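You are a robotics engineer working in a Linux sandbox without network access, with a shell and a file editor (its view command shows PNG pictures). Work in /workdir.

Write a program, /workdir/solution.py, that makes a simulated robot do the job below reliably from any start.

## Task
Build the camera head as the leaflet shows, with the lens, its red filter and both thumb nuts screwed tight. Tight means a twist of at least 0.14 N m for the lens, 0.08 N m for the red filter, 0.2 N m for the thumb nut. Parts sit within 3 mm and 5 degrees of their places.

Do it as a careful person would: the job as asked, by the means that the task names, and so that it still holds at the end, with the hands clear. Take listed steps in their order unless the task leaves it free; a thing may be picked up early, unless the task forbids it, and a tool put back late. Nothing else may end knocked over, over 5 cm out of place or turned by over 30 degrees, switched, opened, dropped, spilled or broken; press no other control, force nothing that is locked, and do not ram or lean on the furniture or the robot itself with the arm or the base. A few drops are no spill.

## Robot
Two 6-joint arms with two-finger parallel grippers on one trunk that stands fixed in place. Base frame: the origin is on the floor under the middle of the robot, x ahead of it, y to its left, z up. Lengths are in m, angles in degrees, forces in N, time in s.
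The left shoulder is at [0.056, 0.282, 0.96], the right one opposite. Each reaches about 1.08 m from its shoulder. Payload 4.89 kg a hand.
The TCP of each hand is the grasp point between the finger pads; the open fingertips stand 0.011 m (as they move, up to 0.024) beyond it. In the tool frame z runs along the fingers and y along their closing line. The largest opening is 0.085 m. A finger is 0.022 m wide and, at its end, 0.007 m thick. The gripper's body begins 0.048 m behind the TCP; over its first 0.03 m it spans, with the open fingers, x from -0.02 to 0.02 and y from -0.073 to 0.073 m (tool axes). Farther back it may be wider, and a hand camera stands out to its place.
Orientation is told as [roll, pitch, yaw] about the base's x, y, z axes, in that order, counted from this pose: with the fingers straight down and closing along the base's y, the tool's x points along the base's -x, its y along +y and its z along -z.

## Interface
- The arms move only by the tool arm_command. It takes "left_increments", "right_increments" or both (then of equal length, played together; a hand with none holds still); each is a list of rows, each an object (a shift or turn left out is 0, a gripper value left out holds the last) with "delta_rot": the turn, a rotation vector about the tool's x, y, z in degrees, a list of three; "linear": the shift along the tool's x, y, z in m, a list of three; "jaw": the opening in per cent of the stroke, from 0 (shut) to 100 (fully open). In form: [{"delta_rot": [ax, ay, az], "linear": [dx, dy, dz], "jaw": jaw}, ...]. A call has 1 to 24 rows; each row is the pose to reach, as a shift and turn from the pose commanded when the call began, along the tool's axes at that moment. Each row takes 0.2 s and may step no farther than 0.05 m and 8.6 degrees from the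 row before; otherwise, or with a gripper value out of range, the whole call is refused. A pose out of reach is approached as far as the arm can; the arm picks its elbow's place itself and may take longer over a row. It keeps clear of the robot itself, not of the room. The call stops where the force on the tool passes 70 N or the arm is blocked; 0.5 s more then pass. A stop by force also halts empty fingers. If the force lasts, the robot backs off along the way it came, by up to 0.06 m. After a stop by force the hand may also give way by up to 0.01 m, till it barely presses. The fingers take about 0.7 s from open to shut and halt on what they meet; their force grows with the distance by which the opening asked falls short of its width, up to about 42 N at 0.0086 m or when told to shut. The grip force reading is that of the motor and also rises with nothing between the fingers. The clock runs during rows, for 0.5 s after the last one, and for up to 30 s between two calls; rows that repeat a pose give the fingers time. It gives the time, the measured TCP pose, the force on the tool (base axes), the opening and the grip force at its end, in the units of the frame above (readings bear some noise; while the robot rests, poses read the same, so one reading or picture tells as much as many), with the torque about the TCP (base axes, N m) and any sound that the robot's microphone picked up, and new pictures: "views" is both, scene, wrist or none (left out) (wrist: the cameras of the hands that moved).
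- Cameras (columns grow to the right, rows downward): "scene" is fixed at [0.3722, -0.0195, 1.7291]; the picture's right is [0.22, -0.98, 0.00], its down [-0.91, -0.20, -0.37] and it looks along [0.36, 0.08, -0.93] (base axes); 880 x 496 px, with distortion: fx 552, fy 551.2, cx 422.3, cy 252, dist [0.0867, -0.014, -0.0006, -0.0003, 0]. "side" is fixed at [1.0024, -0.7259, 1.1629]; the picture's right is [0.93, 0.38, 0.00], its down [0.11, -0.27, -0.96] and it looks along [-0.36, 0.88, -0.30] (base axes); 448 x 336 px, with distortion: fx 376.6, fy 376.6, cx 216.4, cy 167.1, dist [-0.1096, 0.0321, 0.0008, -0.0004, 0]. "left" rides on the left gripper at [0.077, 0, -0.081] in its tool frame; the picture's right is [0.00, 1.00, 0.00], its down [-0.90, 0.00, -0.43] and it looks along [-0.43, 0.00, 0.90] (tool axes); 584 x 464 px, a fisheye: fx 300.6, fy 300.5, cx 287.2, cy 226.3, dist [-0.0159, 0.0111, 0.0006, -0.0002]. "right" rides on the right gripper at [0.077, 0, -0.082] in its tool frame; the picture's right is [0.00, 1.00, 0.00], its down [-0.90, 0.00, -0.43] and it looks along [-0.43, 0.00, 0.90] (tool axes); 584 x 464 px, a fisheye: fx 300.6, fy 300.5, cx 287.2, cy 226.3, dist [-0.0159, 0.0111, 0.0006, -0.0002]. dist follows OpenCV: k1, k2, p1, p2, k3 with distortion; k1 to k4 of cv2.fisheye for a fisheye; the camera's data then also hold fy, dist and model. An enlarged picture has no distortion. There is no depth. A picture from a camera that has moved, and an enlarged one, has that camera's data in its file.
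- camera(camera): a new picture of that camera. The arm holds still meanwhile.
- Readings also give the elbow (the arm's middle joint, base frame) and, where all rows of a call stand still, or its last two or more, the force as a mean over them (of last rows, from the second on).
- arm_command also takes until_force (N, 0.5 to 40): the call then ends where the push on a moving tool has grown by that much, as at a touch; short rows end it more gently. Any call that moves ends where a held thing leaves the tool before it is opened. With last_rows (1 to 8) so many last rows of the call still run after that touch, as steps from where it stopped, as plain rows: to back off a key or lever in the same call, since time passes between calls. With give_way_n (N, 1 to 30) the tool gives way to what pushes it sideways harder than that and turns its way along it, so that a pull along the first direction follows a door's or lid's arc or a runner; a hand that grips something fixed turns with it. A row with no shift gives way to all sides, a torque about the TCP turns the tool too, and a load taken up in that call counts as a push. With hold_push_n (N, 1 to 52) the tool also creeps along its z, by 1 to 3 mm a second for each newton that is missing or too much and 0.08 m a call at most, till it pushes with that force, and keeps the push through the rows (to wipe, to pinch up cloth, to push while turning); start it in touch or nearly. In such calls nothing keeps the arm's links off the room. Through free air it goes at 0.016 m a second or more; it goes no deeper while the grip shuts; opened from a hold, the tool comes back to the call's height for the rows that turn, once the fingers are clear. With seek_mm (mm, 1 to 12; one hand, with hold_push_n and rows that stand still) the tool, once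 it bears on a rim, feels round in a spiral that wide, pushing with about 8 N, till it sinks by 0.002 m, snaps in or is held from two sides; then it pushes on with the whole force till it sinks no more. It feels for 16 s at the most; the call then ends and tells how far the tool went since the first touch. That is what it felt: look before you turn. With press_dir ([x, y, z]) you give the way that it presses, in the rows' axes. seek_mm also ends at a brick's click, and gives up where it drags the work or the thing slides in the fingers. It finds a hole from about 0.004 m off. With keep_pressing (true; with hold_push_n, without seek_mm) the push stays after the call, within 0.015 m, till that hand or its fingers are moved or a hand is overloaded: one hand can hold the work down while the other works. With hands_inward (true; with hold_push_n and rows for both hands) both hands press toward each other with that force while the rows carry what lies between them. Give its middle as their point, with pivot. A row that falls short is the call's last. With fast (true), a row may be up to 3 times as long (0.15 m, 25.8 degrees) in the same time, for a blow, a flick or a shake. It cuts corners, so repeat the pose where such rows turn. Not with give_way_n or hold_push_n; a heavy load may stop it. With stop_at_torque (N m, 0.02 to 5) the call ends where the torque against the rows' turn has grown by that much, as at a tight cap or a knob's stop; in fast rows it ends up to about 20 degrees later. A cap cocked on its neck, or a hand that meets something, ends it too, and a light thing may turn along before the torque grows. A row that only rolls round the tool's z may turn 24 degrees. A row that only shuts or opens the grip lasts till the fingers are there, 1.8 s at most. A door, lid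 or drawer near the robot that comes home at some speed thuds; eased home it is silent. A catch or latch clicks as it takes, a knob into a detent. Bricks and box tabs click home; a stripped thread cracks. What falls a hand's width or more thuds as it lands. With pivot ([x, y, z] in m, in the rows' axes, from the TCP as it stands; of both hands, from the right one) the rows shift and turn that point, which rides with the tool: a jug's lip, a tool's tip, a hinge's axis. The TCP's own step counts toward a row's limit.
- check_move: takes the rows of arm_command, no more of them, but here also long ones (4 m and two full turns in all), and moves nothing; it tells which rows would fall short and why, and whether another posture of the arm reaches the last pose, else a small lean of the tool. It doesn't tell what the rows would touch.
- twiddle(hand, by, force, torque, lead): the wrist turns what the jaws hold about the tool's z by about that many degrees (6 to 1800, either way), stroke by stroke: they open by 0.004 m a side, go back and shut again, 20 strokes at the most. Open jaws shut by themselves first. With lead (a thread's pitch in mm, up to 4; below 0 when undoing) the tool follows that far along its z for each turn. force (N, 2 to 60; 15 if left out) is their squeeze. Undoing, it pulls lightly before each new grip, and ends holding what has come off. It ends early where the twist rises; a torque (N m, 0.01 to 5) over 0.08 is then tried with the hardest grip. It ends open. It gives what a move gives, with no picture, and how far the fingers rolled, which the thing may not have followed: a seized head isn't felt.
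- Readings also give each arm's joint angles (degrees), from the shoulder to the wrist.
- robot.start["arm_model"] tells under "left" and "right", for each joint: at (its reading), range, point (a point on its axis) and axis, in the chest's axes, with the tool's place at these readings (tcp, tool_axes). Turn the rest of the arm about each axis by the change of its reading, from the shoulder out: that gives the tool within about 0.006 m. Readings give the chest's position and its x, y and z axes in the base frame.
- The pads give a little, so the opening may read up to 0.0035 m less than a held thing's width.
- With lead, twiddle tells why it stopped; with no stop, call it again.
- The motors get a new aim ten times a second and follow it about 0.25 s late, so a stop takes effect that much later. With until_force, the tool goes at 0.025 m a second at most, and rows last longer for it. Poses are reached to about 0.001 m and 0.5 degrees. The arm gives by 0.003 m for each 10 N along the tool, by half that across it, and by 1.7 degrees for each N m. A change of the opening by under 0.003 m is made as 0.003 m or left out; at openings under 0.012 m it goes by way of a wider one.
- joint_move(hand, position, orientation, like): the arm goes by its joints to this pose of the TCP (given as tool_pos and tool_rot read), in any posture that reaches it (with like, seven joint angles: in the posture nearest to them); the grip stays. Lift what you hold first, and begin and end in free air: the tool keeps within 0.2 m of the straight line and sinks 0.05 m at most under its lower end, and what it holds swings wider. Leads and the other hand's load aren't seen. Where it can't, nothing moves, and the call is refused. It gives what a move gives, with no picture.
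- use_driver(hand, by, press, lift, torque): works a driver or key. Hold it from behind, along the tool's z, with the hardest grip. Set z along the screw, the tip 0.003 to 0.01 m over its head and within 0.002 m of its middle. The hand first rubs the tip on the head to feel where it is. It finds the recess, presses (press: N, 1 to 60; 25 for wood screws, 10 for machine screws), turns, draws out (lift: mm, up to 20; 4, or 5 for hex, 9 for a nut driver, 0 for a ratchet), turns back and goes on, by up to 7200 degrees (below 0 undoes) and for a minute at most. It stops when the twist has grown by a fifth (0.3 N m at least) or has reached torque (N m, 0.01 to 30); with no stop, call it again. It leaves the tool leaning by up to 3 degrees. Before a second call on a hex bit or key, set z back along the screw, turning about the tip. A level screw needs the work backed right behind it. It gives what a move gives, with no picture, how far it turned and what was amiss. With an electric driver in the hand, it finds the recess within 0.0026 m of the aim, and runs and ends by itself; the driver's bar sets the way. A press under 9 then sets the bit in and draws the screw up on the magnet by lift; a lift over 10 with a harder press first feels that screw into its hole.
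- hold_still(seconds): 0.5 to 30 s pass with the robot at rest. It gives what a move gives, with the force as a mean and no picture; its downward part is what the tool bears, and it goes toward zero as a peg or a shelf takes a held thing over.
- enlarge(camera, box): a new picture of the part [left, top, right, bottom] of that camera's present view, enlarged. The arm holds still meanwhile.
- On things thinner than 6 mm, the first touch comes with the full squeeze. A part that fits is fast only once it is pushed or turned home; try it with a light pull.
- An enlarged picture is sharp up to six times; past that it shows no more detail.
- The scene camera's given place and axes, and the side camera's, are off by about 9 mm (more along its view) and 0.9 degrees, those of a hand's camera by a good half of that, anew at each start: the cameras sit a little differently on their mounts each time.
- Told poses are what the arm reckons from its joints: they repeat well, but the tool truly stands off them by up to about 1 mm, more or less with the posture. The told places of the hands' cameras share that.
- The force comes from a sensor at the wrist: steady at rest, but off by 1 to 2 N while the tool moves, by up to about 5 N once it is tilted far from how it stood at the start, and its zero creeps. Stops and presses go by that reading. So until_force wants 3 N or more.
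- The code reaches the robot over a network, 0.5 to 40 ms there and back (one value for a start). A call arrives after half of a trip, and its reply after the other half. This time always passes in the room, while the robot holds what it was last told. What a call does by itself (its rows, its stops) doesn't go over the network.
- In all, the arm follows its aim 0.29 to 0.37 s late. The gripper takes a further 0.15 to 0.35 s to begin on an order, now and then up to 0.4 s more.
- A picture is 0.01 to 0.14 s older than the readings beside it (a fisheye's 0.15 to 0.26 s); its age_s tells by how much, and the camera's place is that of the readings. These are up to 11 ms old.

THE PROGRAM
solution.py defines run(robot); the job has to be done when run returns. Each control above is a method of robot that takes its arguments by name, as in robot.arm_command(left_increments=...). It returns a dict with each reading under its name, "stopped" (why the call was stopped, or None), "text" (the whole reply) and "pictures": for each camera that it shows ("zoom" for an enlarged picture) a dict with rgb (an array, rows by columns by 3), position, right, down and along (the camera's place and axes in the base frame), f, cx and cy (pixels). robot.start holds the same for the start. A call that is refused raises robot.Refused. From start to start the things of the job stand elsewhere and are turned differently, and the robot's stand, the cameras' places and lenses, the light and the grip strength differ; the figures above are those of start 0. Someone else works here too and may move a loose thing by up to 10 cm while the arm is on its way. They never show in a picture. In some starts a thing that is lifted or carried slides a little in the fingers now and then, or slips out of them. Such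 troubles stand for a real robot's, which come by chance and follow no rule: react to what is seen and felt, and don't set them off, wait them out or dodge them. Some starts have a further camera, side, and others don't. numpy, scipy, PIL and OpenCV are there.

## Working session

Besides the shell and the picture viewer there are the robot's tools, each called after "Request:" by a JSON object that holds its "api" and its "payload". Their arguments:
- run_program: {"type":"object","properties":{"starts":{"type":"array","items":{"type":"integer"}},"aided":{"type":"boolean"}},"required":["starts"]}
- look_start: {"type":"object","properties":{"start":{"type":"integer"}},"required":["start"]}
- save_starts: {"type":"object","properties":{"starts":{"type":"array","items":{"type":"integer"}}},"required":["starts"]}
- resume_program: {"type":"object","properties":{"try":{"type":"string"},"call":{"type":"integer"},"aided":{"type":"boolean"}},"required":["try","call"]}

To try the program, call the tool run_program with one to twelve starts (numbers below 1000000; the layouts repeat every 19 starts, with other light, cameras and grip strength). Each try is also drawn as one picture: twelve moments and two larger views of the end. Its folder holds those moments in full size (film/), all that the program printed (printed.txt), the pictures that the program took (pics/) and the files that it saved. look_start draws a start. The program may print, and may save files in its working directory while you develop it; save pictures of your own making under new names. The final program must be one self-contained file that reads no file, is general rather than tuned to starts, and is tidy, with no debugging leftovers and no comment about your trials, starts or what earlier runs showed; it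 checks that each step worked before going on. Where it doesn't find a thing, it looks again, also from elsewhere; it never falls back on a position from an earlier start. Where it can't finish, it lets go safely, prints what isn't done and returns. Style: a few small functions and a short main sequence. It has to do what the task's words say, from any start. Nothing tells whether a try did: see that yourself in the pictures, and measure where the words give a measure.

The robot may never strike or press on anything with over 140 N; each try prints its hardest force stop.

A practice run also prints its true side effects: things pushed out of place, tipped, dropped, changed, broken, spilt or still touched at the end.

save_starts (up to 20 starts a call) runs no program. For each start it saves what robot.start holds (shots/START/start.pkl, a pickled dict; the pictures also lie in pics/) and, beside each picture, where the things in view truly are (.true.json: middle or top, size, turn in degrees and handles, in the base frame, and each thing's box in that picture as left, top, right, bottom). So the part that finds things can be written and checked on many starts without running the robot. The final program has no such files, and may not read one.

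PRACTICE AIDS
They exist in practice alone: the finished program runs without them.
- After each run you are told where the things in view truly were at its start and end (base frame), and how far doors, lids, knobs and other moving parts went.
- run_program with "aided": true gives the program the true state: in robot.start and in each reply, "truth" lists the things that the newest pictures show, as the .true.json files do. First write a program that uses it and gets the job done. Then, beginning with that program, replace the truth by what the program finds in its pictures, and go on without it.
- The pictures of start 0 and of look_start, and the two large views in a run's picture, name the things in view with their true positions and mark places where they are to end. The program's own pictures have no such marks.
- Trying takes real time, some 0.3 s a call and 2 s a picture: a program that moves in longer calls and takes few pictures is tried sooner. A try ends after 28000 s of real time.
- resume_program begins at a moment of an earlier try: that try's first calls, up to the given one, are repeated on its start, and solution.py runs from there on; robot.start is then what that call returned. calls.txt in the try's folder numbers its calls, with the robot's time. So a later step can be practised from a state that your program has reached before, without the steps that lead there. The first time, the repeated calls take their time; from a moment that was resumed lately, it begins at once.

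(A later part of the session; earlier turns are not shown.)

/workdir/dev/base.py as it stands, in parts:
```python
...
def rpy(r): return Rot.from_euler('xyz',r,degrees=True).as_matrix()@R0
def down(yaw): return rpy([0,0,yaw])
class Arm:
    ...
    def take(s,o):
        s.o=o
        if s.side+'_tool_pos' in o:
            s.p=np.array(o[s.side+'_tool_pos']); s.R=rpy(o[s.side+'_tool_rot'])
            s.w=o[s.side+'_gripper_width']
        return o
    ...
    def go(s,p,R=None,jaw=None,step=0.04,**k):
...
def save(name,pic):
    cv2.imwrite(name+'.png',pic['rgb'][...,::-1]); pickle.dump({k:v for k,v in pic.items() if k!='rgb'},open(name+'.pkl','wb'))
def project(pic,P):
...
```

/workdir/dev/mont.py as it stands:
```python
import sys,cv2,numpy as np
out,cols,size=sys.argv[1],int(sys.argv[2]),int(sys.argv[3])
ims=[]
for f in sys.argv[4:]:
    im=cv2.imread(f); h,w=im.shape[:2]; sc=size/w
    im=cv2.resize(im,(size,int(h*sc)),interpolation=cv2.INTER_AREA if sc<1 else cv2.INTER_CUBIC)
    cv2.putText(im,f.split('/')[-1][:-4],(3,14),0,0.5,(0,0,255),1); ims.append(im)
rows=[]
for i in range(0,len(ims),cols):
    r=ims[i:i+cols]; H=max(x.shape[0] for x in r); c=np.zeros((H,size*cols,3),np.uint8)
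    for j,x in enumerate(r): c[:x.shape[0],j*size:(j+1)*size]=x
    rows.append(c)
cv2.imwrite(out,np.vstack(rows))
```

View /workdir/dev/v2.png

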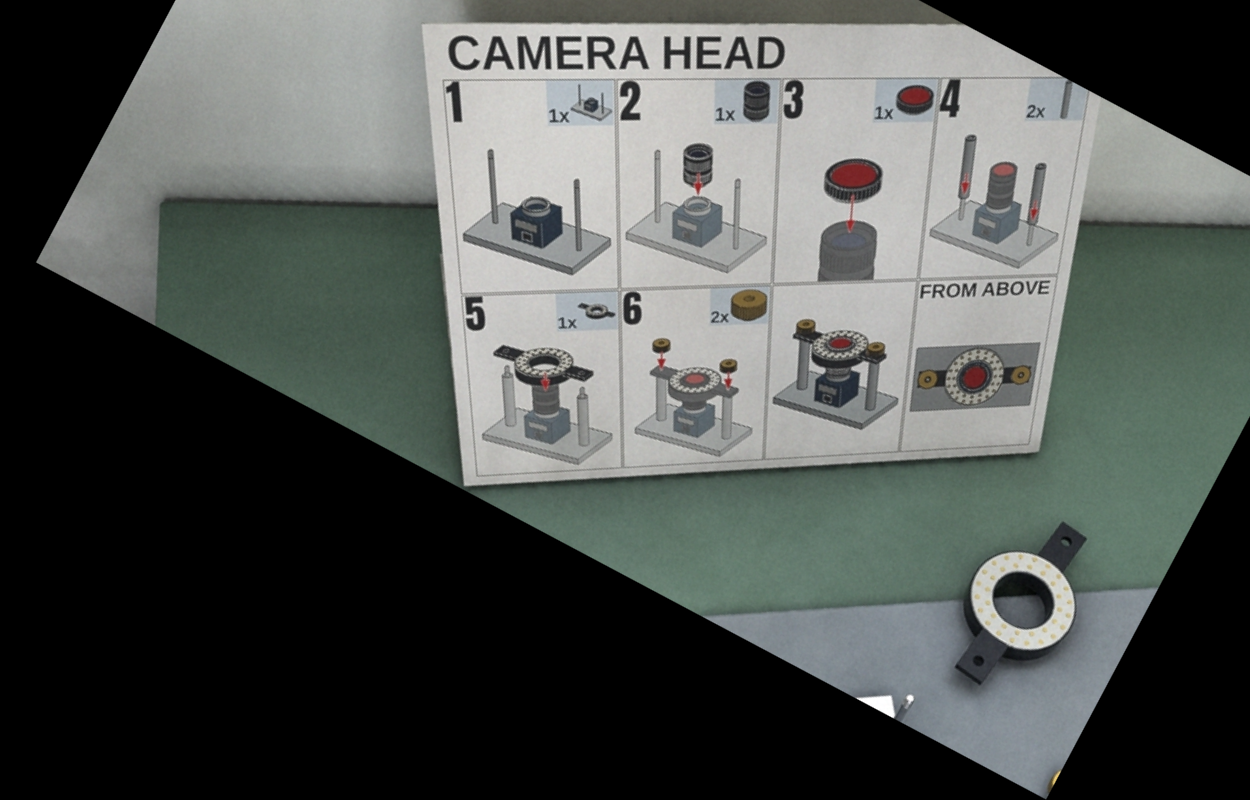

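View /workdir/dev/v.png

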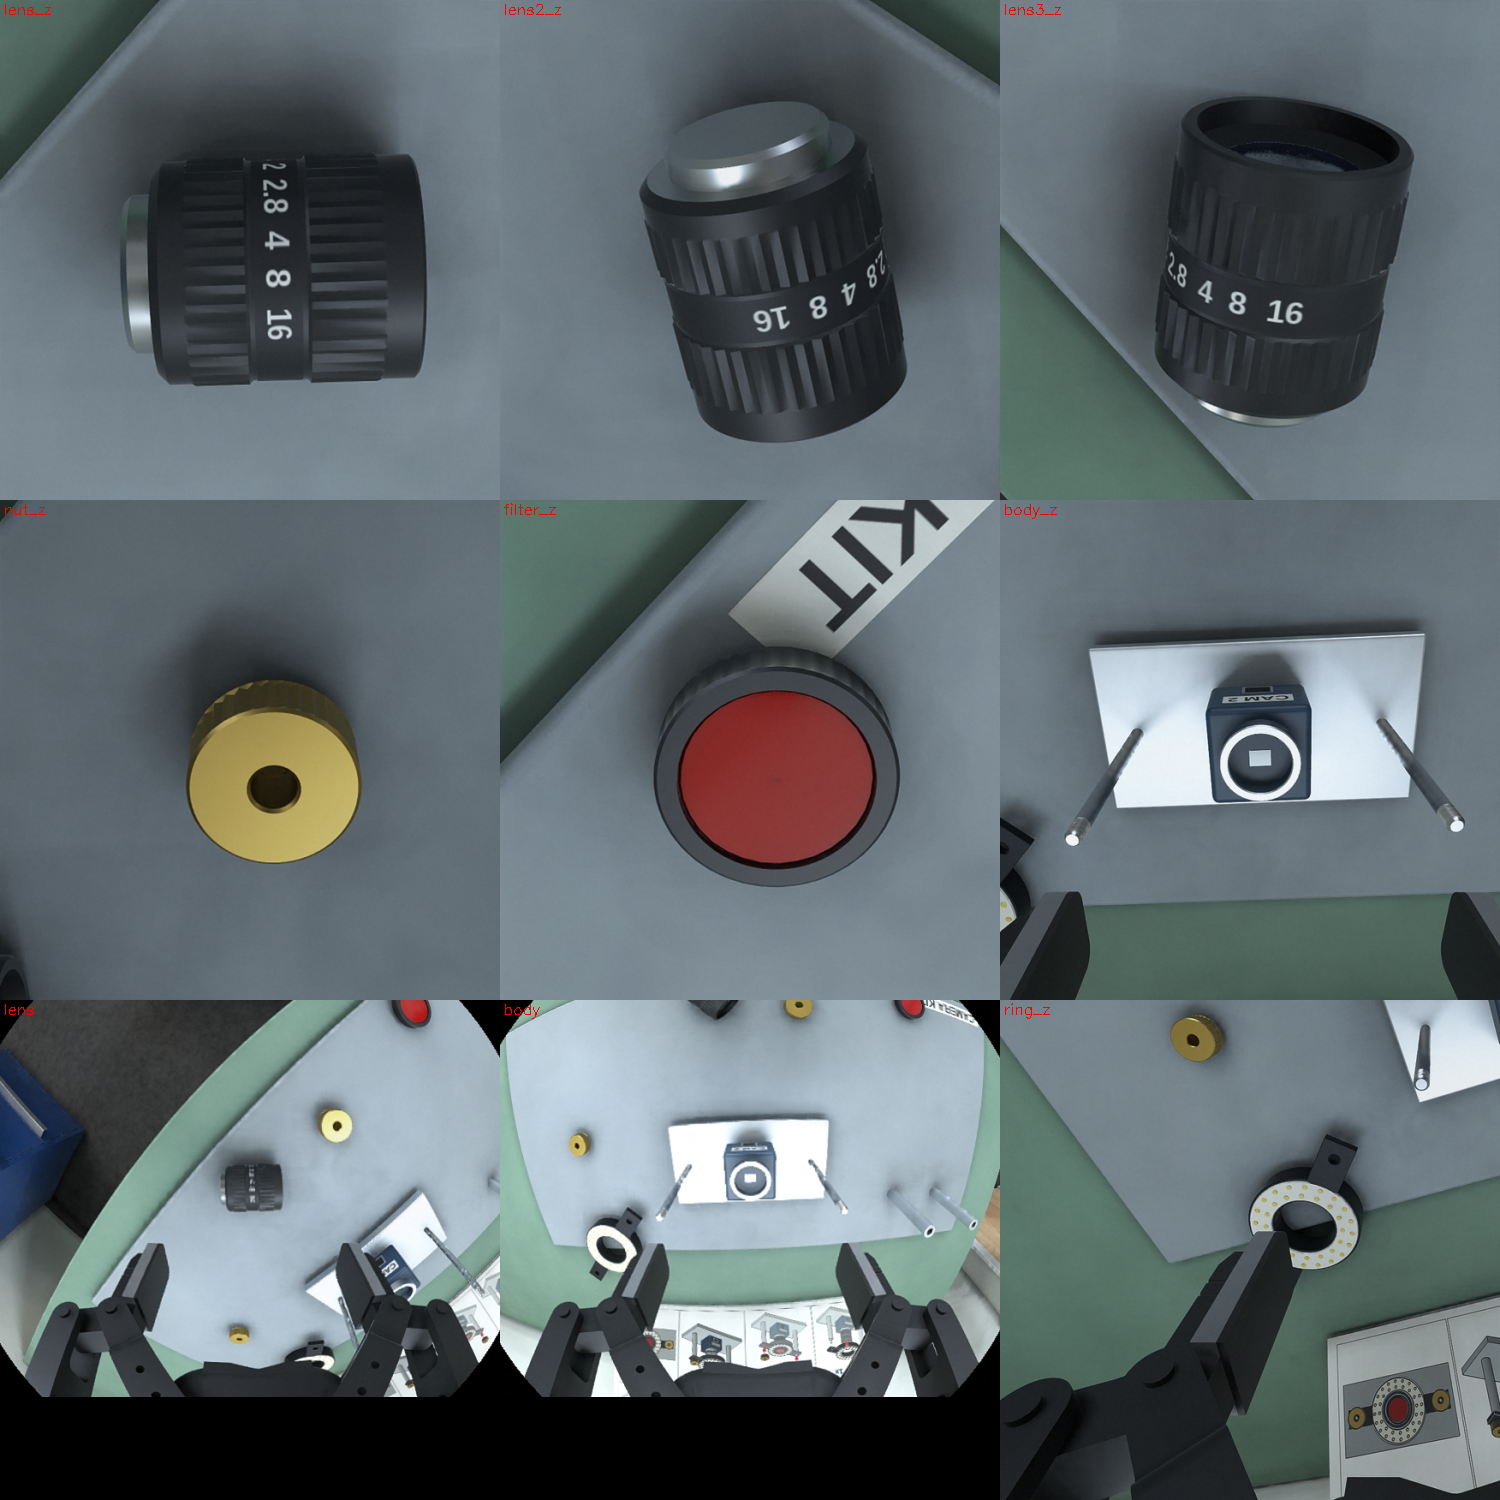

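```bash
cd /workdir; python3 - <<'EOF'
import json,numpy as np,glob
for s in range(19):
    T={}
    for f in glob.glob(f'shots/{s}/pics/*.true.json'):
        for x in json.load(open(f))['things']: T[x['name'],tuple(x['centre'])]=x
    b=[x for x in T.values() if x['name']=='camera kit board'][0]
    a=np.radians(b['yaw']); R=np.array([[np.cos(a),-np.sin(a)],[np.sin(a),np.cos(a)]])
    print(s,b['yaw'],' | '.join(x['name'].split()[-1][:4]+str(np.round((np.array(x['centre'][:2])-b['centre'][:2])@R*1000).astype(int).tolist())+(' y%d'%(x['yaw']-b['yaw']) if x['name']=='leaflet' else '') for x in sorted(T.values(),key=lambda x:x['name']) if x is not b))
print(set(x['name'] for f in glob.glob('shots/*/pics/*.true.json') for x in json.load(open(f))['things']))
EOF
cat >> dev/base.py <<'EOF'
def look_pose(P,az,el,dist):
    """tool pose whose camera looks at P, heading az, el degrees from straight down"""
    R=rpy([0,-(el-25.5),az])
    along=R@np.array([-0.43,0,0.903]); cam=np.array(P)-along*dist
    return cam-R@np.array([0.077,0,-0.081]),R
def campic(robot,arm):
    p=dict(robot.start['pictures'][arm.side]); a=np.radians(25.5)
    p['position']=arm.p+arm.R@[0.077,0,-0.081]; p['right']=arm.R[:,1]; p['down']=arm.R@[-np.cos(a),0,-np.sin(a)]; p['along']=arm.R@[-np.sin(a),0,np.cos(a)]
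    return p
def shot(robot,arm,P,rad,name):
    c=campic(robot,arm); u,v=project(c,P)[0]; half=max(49,300*rad/np.linalg.norm(P-c['position']))
    o=robot.enlarge(camera=arm.side,box=[int(u-half),int(v-half*0.79),int(u+half),int(v+half*0.79)])
    z=o['pictures']['zoom']; z['tool_p']=np.array(o[arm.side+'_tool_pos']); z['tool_R']=rpy(o[arm.side+'_tool_rot']); z['side']=arm.side; z['w']=o[arm.side+'_gripper_width'];z['q']=o[arm.side+'_joint angles']
    save(name,z); return z
EOF
cat dev/base.py > solution.py; cat >> solution.py <<'EOF'
def run(robot):
    T=robot.start['truth']
    get=lambda n,i=0:np.array([t for t in T if t['name']==n][i]['centre'])
    L=Arm(robot,'left');R=Arm(robot,'right')
    def views(A,nm,P,rad,vs,extra=()):
        for i,(az,el,d) in enumerate(vs):
            p,Rm=look_pose(P,az,el,d)
            A.go([A.p[0],A.p[1],max(A.p[2],0.93)])
            A.go([p[0],p[1],max(p[2],0.93)],Rm); o=A.go(p,Rm); A.take(robot.hold_still(seconds=0.5))
            if np.linalg.norm(A.p-p)>0.005: print('short',nm,i)
            shot(robot,A,P,rad,f'{A.side[0]}_{nm}{i}')
            for j,(Q,r) in enumerate(extra): shot(robot,A,Q,r,f'{A.side[0]}_{nm}{i}_{j}')
    B=get('camera body'); e=np.array([np.cos(np.radians(-43)),np.sin(np.radians(-43)),0])
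    ex=[(B+[0,0,-0.01],0.03),(B+0.06*e+[0,0,0.05],0.02),(B-0.06*e+[0,0,0.05],0.02)]
    L.go([0.45,0.5,1.1])
    views(R,'body',B,0.1,[(47,20,0.22),(-43,20,0.22),(137,20,0.22),(47,55,0.25),(10,45,0.25)],ex)
    views(R,'lens',get('lens'),0.03,[(0,25,0.17),(90,25,0.17),(-90,25,0.17),(0,60,0.2)])
    views(R,'nut',get('thumb nut'),0.02,[(0,25,0.16),(90,25,0.16),(-90,25,0.16),(10,65,0.19)])
    views(R,'filt',get('red filter'),0.025,[(0,25,0.16),(90,25,0.16),(-90,25,0.16),(30,70,0.19)])
    views(R,'ring',get('ring light'),0.085,[(30,45,0.25),(70,45,0.25),(30,60,0.3)])
    R.go([R.p[0],R.p[1],1.0]);R.go([0.45,-0.5,1.1],down(0))
    views(L,'body',B,0.1,[(47,20,0.22),(-43,20,0.22),(-133,20,0.22),(0,50,0.25)],ex)
    views(L,'spac',get('spacer')+[0,0,0.02],0.06,[(0,25,0.2),(90,25,0.2),(-90,25,0.2),(47,60,0.22)],[(get('spacer')+[0,0,0.04],0.01)])
    views(L,'ring',get('ring light'),0.085,[(-30,40,0.25),(-70,40,0.25)])
EOF
```

```text
0 -43.0 body[-1, 45] | lens[29, -121] | filt[-173, -133] | ligh[181, 149] | spac[-171, 89] | spac[-240, 89] | nut[-50, -108] | nut[189, 12]
1 -91.0 body[0, 45] | leaf[-21, 357] y-5 | lens[-186, -8] | filt[-212, -77] | ligh[-12, 173] | spac[-171, 90] | spac[-241, 90] | nut[117, 84] | nut[319, -67]
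2 -43.0 body[0, 45] | leaf[-23, 343] y-15 | lens[-191, 36] | filt[-153, -110] | ligh[107, -107] | spac[-169, 91] | spac[-240, 91] | nut[25, 138] | nut[269, 112]
3 -45.0 body[-1, 45] | lens[121, 54] | filt[-124, 165] | ligh[15, -129] | spac[-170, 88] | spac[-240, 88] | nut[281, 83] | nut[177, -53]
4 -45.0 body[0, 45] | leaf[20, 366] y2 | lens[62, -143] | filt[-104, 153] | ligh[91, 176] | spac[-170, 90] | spac[-240, 89] | nut[308, -109] | nut[184, -150]
5 -53.0 body[0, 45] | leaf[-64, 330] y14 | lens[-112, 103] | filt[-176, 47] | ligh[187, 109] | spac[-170, 90] | spac[-240, 90] | nut[-123, 13] | nut[115, -39]
6 -89.0 body[0, 45] | lens[99, -115] | filt[-321, 61] | ligh[235, 97] | spac[-170, 91] | spac[-240, 91] | nut[-86, -115] | nut[299, -131]
7 -48.0 body[0, 45] | lens[-160, -100] | filt[-55, 148] | ligh[198, 95] | spac[-169, 92] | spac[-239, 92] | nut[52, -149] | nut[157, -73]
8 -42.0 body[0, 46] | leaf[67, 334] y-5 | lens[-166, 249] | filt[-282, -78] | ligh[215, -4] | spac[-169, 91] | spac[-240, 91] | nut[302, -104] | nut[-29, -123]
9 -47.0 body[0, 45] | leaf[-99, 289] y2 | lens[-324, 112] | filt[-131, -48] | ligh[233, 86] | spac[-170, 90] | spac[-239, 91] | nut[-89, -157] | nut[309, -109]
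10 -53.0 body[0, 44] | leaf[16, 361] y6 | lens[157, -68] | filt[-129, -106] | ligh[286, 74] | spac[-170, 90] | spac[-240, 88] | nut[119, 152] | nut[297, -69]
11 -43.0 body[1, 45] | leaf[135, 334] y-6 | lens[-43, 157] | filt[-126, 67] | ligh[301, -76] | spac[-169, 91] | spac[-240, 91] | nut[-59, -110] | nut[102, -153]
12 -45.0 body[-1, 45] | leaf[-86, 330] y2 | lens[-144, -78] | filt[13, -131] | ligh[291, -96] | spac[-172, 88] | spac[-242, 88] | nut[139, -25] | nut[144, -80]
13 -47.0 body[1, 45] | leaf[-65, 337] y8 | lens[-164, -154] | filt[-35, -115] | ligh[141, -95] | spac[-169, 91] | spac[-239, 91] | nut[6, 119] | nut[24, -105]
14 -49.0 body[0, 45] | leaf[-119, 354] y-2 | lens[-225, -31] | filt[-142, -153] | ligh[195, 167] | spac[-170, 89] | spac[-241, 89] | nut[140, -71] | nut[63, -115]
15 -42.0 body[0, 45] | leaf[129, 359] y-6 | lens[3, -147] | filt[-119, 73] | ligh[241, 139] | spac[-169, 91] | spac[-240, 91] | nut[-64, -155] | nut[306, -101]
16 -43.0 body[-1, 45] | lens[20, -147] | filt[-272, 136] | ligh[283, 103] | spac[-171, 89] | spac[-241, 88] | nut[130, -133] | nut[154, 94]
17 -48.0 body[-1, 45] | leaf[26, 335] y5 | lens[-125, -18] | filt[-305, 87] | ligh[181, 119] | spac[-170, 90] | spac[-241, 90] | nut[143, -128] | nut[277, -41]
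18 -43.0 body[0, 45] | leaf[-32, 335] y-14 | lens[-129, -119] | filt[-274, -105] | ligh[238, -18] | spac[-170, 89] | spac[-240, 89] | nut[128, -142] | nut[-65, -105]
{'camera body', 'leaflet', 'red filter', 'lens', 'spacer', 'ring light', 'thumb nut', 'camera kit board'}
```

Request:
{"api": "run_program", "payload": {"starts": [0], "aided": true}}

```text
start 0: the program crashed; ended at 7 s after 6 calls; force stops 0; side effects: none; picture: runs/003_start0/film.png
truly, at the start (base frame, m): camera body middle [0.742, 0.094, 0.806], turned -43.0 degrees; ring light middle [0.946, 0.047, 0.759], turned 4.0 degrees; spacer middle [0.648, 0.243, 0.793], turned -43.0 degrees; spacer middle [0.597, 0.29, 0.793], turned -43.0 degrees; lens middle [0.651, -0.047, 0.768], turned -87.0 degrees; red filter middle [0.495, 0.082, 0.756], turned -88.0 degrees; thumb nut middle [0.602, 0.016, 0.757], turned 64.0 degrees; thumb nut middle [0.858, -0.059, 0.757], turned -167.0 degrees; camera kit board middle [0.712, 0.061, 0.754], turned -43.0 degrees
truly, at the end (base frame, m): camera body middle [0.742, 0.094, 0.806], turned -43.0 degrees; ring light middle [0.946, 0.047, 0.759], turned 4.0 degrees; spacer middle [0.648, 0.243, 0.793], turned -43.0 degrees; spacer middle [0.597, 0.29, 0.793], turned -43.0 degrees; lens middle [0.651, -0.047, 0.768], turned -87.0 degrees; red filter middle [0.495, 0.082, 0.756], turned -88.0 degrees; thumb nut middle [0.602, 0.016, 0.757], turned 64.0 degrees; thumb nut middle [0.858, -0.059, 0.757], turned -167.0 degrees; camera kit board middle [0.712, 0.061, 0.754], turned -43.0 degrees; leaflet middle [0.974, 0.324, 0.873], turned -42.0 degrees
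Traceback (most recent call last):
  File "solution.py", line 72, in run
    views(R,'body',B,0.1,[(47,20,0.22),(-43,20,0.22),(137,20,0.22),(47,55,0.25),(10,45,0.25)],ex)
    ~~~~~^^^^^^^^^^^^^^^^^^^^^^^^^^^^^^^^^^^^^^^^^^^^^^^^^^^^^^^^^^^^^^^^^^^^^^^^^^^^^^^^^^^^^^^^
  File "solution.py", line 67, in views
    shot(robot,A,P,rad,f'{A.side[0]}_{nm}{i}')
    ~~~~^^^^^^^^^^^^^^^^^^^^^^^^^^^^^^^^^^^^^^
  File "solution.py", line 55, in shot
    z=o['pictures']['zoom']; z['tool_p']=np.array(o[arm.side+'_tool_pos']); z['tool_R']=rpy(o[arm.side+'_tool_rot']); z['side']=arm.side; z['w']=o[arm.side+'_gripper_width'];z['q']=o[arm.side+'_joint angles']
                                                  ~^^^^^^^^^^^^^^^^^^^^^^
KeyError: 'right_tool_pos'
```

```bash
cd /workdir; sed -i "s/z=o\['pictures'\]\['zoom'\]; z\['tool_p'\]/z=o['pictures']['zoom']; o=arm.o; z['tool_p']/" dev/base.py solution.py
```

```text
(no output)
```

Request:
{"api": "run_program", "payload": {"starts": [0], "aided": true}}

```text
start 0: the program crashed; ended at 104 s after 106 calls; force stops 0; side effects: none; picture: runs/004_start0/film.png
truly, at the start (base frame, m): camera body middle [0.742, 0.094, 0.806], turned -43.0 degrees; ring light middle [0.946, 0.047, 0.759], turned 4.0 degrees; spacer middle [0.648, 0.243, 0.793], turned -43.0 degrees; spacer middle [0.597, 0.29, 0.793], turned -43.0 degrees; lens middle [0.651, -0.047, 0.768], turned -87.0 degrees; red filter middle [0.495, 0.082, 0.756], turned -88.0 degrees; thumb nut middle [0.602, 0.016, 0.757], turned 64.0 degrees; thumb nut middle [0.858, -0.059, 0.757], turned -167.0 degrees; camera kit board middle [0.712, 0.061, 0.754], turned -43.0 degrees
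truly, at the end (base frame, m): camera body middle [0.742, 0.094, 0.806], turned -43.0 degrees; ring light middle [0.946, 0.047, 0.759], turned 4.0 degrees; spacer middle [0.648, 0.243, 0.793], turned -43.0 degrees; spacer middle [0.597, 0.29, 0.793], turned -43.0 degrees; lens middle [0.74, -0.037, 0.768], turned -68.0 degrees; red filter middle [0.495, 0.082, 0.756], turned -88.0 degrees; thumb nut middle [0.602, 0.016, 0.757], turned 64.0 degrees; thumb nut middle [0.858, -0.059, 0.757], turned -167.0 degrees; camera kit board middle [0.712, 0.061, 0.754], turned -43.0 degrees
short body 2
short body 3
short nut 2
short nut 3
short filt 0
short filt 2
short filt 3
short ring 0
Traceback (most recent call last):
  File "solution.py", line 76, in run
    views(R,'ring',get('ring light'),0.085,[(30,45,0.25),(70,45,0.25),(30,60,0.3)])
    ~~~~~^^^^^^^^^^^^^^^^^^^^^^^^^^^^^^^^^^^^^^^^^^^^^^^^^^^^^^^^^^^^^^^^^^^^^^^^^^
  File "solution.py", line 67, in views
    shot(robot,A,P,rad,f'{A.side[0]}_{nm}{i}')
    ~~~~^^^^^^^^^^^^^^^^^^^^^^^^^^^^^^^^^^^^^^
  File "solution.py", line 54, in shot
    o=robot.enlarge(camera=arm.side,box=[int(u-half),int(v-half*0.79),int(u+half),int(v+half*0.79)])
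Refused: -134 is not a number from 0 to 464
```

```bash
cd /workdir/runs/004*; cat printed.txt; python3 /workdir/dev/mont.py /workdir/dev/v.png 4 420 r_body3.png r_body3_0.png r_body3_1.png r_body0_2.png r_lens3.png r_nut3.png r_filt3.png r_ring0.png l_spac3.png l_spac0_0.png l_ring1.png r_body0_0.png
```

```text
short body 2
short body 3
short nut 2
short nut 3
short filt 0
short filt 2
short filt 3
short ring 0
Traceback (most recent call last):
  File "solution.py", line 76, in run
    views(R,'ring',get('ring light'),0.085,[(30,45,0.25),(70,45,0.25),(30,60,0.3)])
    ~~~~~^^^^^^^^^^^^^^^^^^^^^^^^^^^^^^^^^^^^^^^^^^^^^^^^^^^^^^^^^^^^^^^^^^^^^^^^^^
  File "solution.py", line 67, in views
    shot(robot,A,P,rad,f'{A.side[0]}_{nm}{i}')
    ~~~~^^^^^^^^^^^^^^^^^^^^^^^^^^^^^^^^^^^^^^
  File "solution.py", line 54, in shot
    o=robot.enlarge(camera=arm.side,box=[int(u-half),int(v-half*0.79),int(u+half),int(v+half*0.79)])
Refused: -134 is not a number from 0 to 464[ WARN:0@0.051] global loadsave.cpp:275 findDecoder imread_('r_ring0.png'): can't open/read file: check file path/integrity
Traceback (most recent call last):
  File "/workdir/dev/mont.py", line 5, in <module>
    im=cv2.imread(f); h,w=im.shape[:2]; sc=size/w
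                          ^^^^^^^^
AttributeError: 'NoneType' object has no attribute 'shape'
```

View /workdir/dev/v.png

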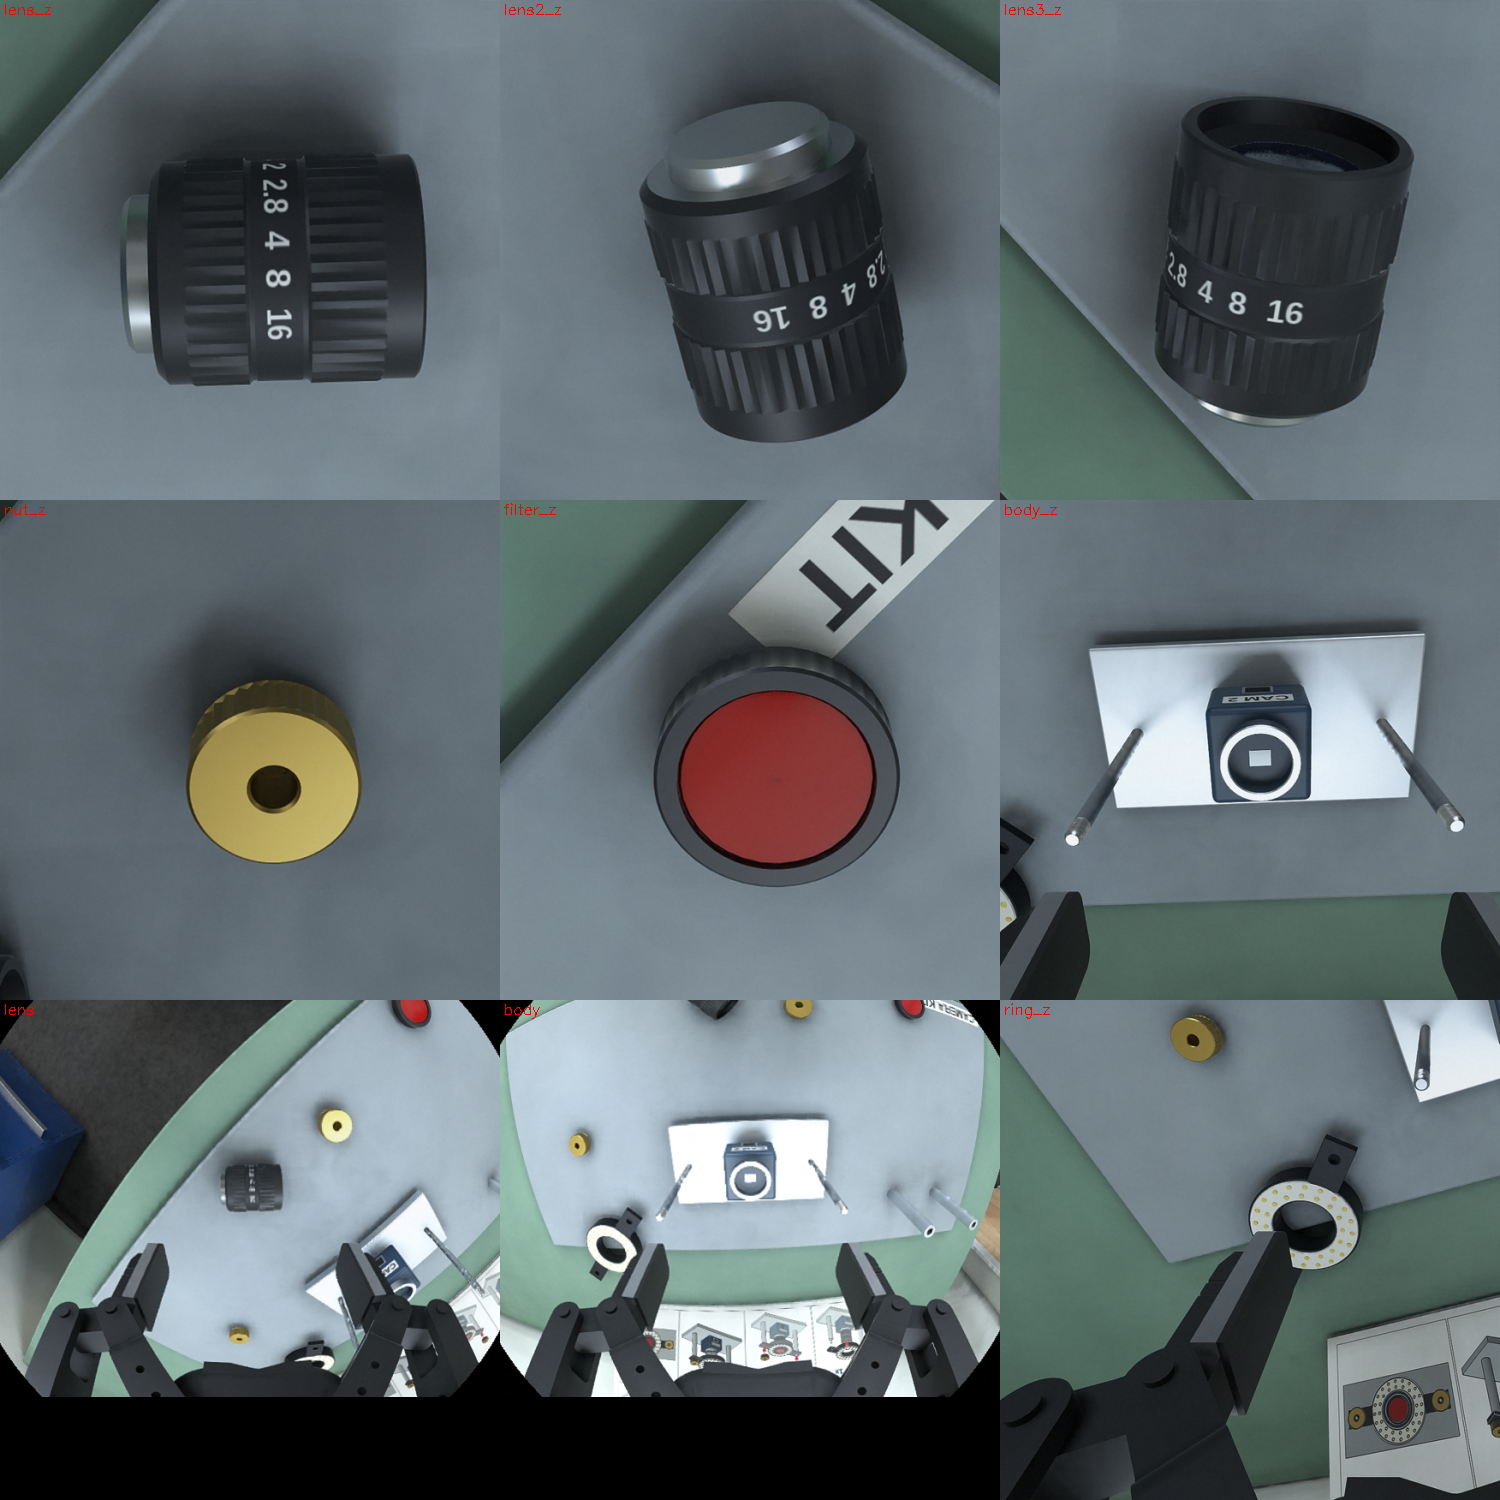

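```bash
cd /workdir/runs/004*; python3 /workdir/dev/mont.py /workdir/dev/v.png 4 400 r_body4.png r_body4_0.png r_body4_1.png r_body0_2.png r_lens0.png r_lens3.png r_nut0.png r_body0_0.png
```

```text
(no output)
```

View /workdir/dev/v.png

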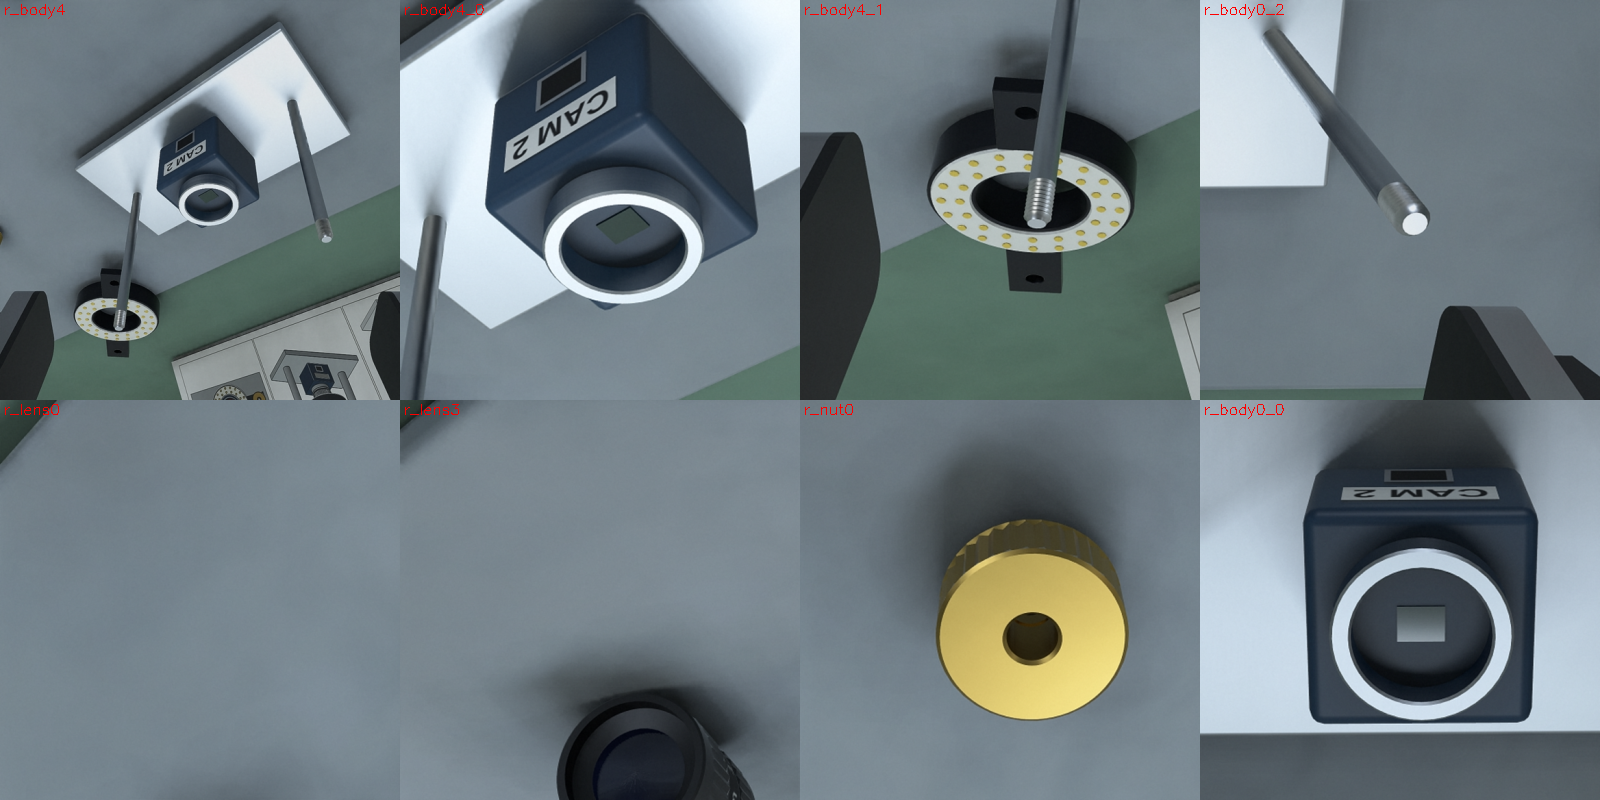

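```bash
mkdir -p /workdir/src; cd /workdir; cat > src/a_head.py <<'EOF'
"""Builds the camera head: lens, red filter, two spacers, ring light, two thumb nuts."""
from collections import namedtuple
from itertools import product

import cv2
import numpy as np
from scipy.spatial.transform import Rotation

MM = 0.001
X, Y, Z = np.eye(3)
FINGERS_DOWN = np.diag([-1.0, 1.0, -1.0])


class Failed(Exception):
    """A step did not work."""


# ---------------------------------------------------------------- geometry

def unit(v):
    return v / (np.linalg.norm(v, axis=-1, keepdims=True) + 1e-12)


def norm(v):
    return np.linalg.norm(v, axis=-1)


def turn(vector):
    """Rotation matrix of a rotation vector in degrees."""
    return cv2.Rodrigues(np.radians(np.asarray(vector, float)))[0]


def turn_of(matrix):
    return Rotation.from_matrix(matrix).as_rotvec(degrees=True)


def angle(a, b):
    return np.degrees(np.arctan2(norm(np.cross(a, b)), a @ b))


def swing(a, b):
    """The shortest rotation vector that takes direction a to b."""
    axis = np.cross(a, b)
    return unit(axis if norm(axis) > 1e-9 else np.cross(a, [0.6, 0.8, 0.1])) * angle(a, b)


def heading(v):
    return np.degrees(np.arctan2(v[1], v[0]))


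def level(degrees):
    return turn(Z * degrees) @ X


def wrap(degrees):
    return (degrees + 180) % 360 - 180


class Pose(namedtuple("Pose", "p R")):
    """A rigid placing: origin p and axes R."""

    def __matmul__(self, other):
        return Pose(self.p + self.R @ other.p, self.R @ other.R)

    def __call__(self, points):
        return np.asarray(points) @ self.R.T + self.p

    def inverse(self):
        return Pose(-self.R.T @ self.p, self.R.T)

    def moved(self, shift):
        return Pose(self.p + shift, self.R)

    def nudged(self, step):
        """Shifted (mm) and turned (degrees) along its own axes."""
        return self @ Pose(step[:3] * MM, turn(step[3:]))

    @property
    def axis(self):
        return self.R[:, 2]


def upright(place, yaw=0.0):
    return Pose(np.asarray(place, float), turn(Z * yaw))


def fingers_down(yaw):
    return turn(Z * yaw) @ FINGERS_DOWN

EOF
cat > dev/vis0.py <<'EOF'
import sys,pickle,glob
exec(open('/workdir/src/a_head.py').read())
class Lathe:
    def __init__(s,profile,x=0):
        s.prof=np.array(profile,float)*MM; s.c=X*x*MM
        s.z0=s.prof[:,1].min(); s.z1=s.prof[:,1].max(); s.r=s.prof[:,0].max()
        s.cell=0.1*MM
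        m=np.zeros((int((s.z1-s.z0)/s.cell)+5,int(s.r/s.cell)+5),np.uint8)
        cv2.fillPoly(m,[np.round((s.prof-[0,s.z0])/s.cell+[0,2]).astype(np.int32)],1)
        s.mask=cv2.erode(m,np.ones((5,5),np.uint8))>0
    def inside(s,P):
        P=P-s.c
        i=np.clip((P[...,2]-s.z0)/s.cell+2.5,0,s.mask.shape[0]-1).astype(int); j=np.clip(np.hypot(P[...,0],P[...,1])/s.cell+0.5,0,s.mask.shape[1]-1).astype(int)
        return s.mask[i,j]
    def edges(s,eye,gap):
        P=[];T=[]
        for r,z in s.prof:
            if r>0:
                a=np.linspace(0,2*np.pi,max(24,int(2*np.pi*r/gap)),endpoint=False); c,n=np.cos(a),np.sin(a)
                P.append(np.c_[r*c,r*n,z+0*a]);T.append(np.c_[-n,c,0*a])
        e=eye-s.c; d=np.hypot(e[0],e[1])
        for (r0,z0),(r1,z1) in zip(s.prof,s.prof[1:]):
            if r0==r1 and z1-z0>1.5*MM and 0<r0<d:
                z=np.arange(z0+gap/2,z1,gap)
                for sg in(1,-1):
                    a=np.arctan2(e[1],e[0])+sg*np.arccos(r0/d)
                    P.append(np.c_[r0*np.cos(a)+0*z,r0*np.sin(a)+0*z,z]);T.append(np.tile(Z,(len(z),1)))
        return np.vstack(P)+s.c,np.vstack(T)
def load(f):
    p=pickle.load(open(f+'.pkl','rb')); p['rgb']=cv2.imread(f+'.png')[...,::-1].copy()
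    p['pose']=Pose(p['position'],Rotation.from_matrix(np.c_[p['right'],p['down'],p['along']]).as_matrix())
    p['img']=np.sqrt(p['rgb'].astype(np.float32)/255)
    return p
def proj(pic,cam,P):
    c=cam.inverse()(P); return c[...,:2]/c[...,2:]*pic['f']+[pic['cx'],pic['cy']]
def trace(pic,uv,n,reach):
    blur=max(0.8,reach/8); img=cv2.GaussianBlur(pic['img'],(0,0),blur)
    s=np.arange(-np.ceil(reach)-2,np.ceil(reach)+2.1,0.5 if reach<8 else 1)
    t=n[:,::-1]*[1,-1]
    prof=0
    for k in(-2,0,2):
        g=(uv[:,None]+s[None,:,None]*n[:,None]+k*t[:,None]).astype(np.float32)
        prof=prof+cv2.remap(img,g[...,0],g[...,1],cv2.INTER_CUBIC,borderMode=cv2.BORDER_REPLICATE)/3
    g=norm(prof[:,2:]-prof[:,:-2])/(s[2]-s[0])*blur; s=s[1:-1]
    pk=(g[:,1:-1]>g[:,:-2])&(g[:,1:-1]>=g[:,2:])
    sc=pk*g[:,1:-1]/(g[:,1:-1]+0.03)*np.exp(-0.5*(s[1:-1]/(reach*0.6))**2)
    i=sc.argmax(1)+1; k=np.arange(len(i)); a,b,c=g[k,i-1],g[k,i],g[k,i+1]
    off=s[i]+np.clip(0.5*(a-c)/(a-2*b+c-1e-9),-1,1)*(s[1]-s[0])
    w=(sc.max(1)>0)*b**2/(b**2+0.015**2)
    return off,w
EOF
cat > dev/cal0.py <<'EOF'
exec(open('/workdir/dev/vis0.py').read())
from scipy.optimize import least_squares
D='/workdir/runs/004_start0/'
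names=[f[:-4] for f in sorted(glob.glob(D+'r_body?_?.pkl'))]
pics=[load(f) for f in names]
for n,p in zip(names,pics):
    if n.endswith('_0'):
        tool=Pose(p['tool_p'],p['tool_R']); m=tool.inverse()@p['pose']; print(n[-10:],np.round(m.p,4),np.round(m.axis,4),p['q'])
# bright blob centres
for n,p in zip(names,pics):
    g=p['rgb'].mean(2); print(n[-10:],p['f'],np.round(proj(p,p['pose'],np.array([[0.742,0.094,0.80],[0.742+.0439,0.094-.0409,0.863],[0.742-.0439,0.094+.0409,0.863]])[int(n[-1])])))
EOF
python3 dev/cal0.py; cd runs/004_start0;  python3 /workdir/dev/mont.py /workdir/dev/v.png 5 292 r_body?_0.png r_body?_1.png r_body?_2.png
```

```text
/r_body0_0 [ 0.0776 -0.0006 -0.0814] [-4.302e-01  4.000e-04  9.027e-01] [28.2, 60.3, 0.0, 29.0, 83.9, 91.4, -18.8]
/r_body1_0 [ 0.0763 -0.0006 -0.0813] [-4.311e-01  1.000e-04  9.023e-01] [26.9, 56.6, 0.0, 36.9, 91.7, 85.0, 69.9]
/r_body2_0 [ 0.0767  0.0006 -0.0815] [-0.4305  0.      0.9026] [27.5, 51.5, 0.0, 47.9, 105.0, 89.2, 175.4]
/r_body3_0 [ 0.0766  0.0007 -0.0814] [-0.4307  0.      0.9025] [27.3, 51.1, 0.0, 48.4, 105.3, 88.7, 175.1]
/r_body4_0 [ 0.0768 -0.001  -0.0816] [-4.303e-01  5.000e-04  9.027e-01] [32.0, 37.1, 0.0, 78.5, 133.4, 97.3, 21.1]
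/r_body0_0 1761.7 [296. 310.]
/r_body0_1 1523.5 [303. 313.]
/r_body0_2 1534.2 [294. 314.]
/r_body1_0 1761.7 [299. 300.]
/r_body1_1 1623.8 [300. 312.]
/r_body1_2 1682.3 [302. 303.]
/r_body2_0 1754.6 [289. 303.]
/r_body2_1 1573.0 [291. 314.]
/r_body2_2 1527.0 [295. 304.]
/r_body3_0 1754.6 [288. 302.]
/r_body3_1 1580.6 [288. 313.]
/r_body3_2 1527.0 [292. 303.]
/r_body4_0 1759.3 [302. 312.]
/r_body4_1 1609.8 [316. 318.]
/r_body4_2 1629.8 [294. 330.]
```

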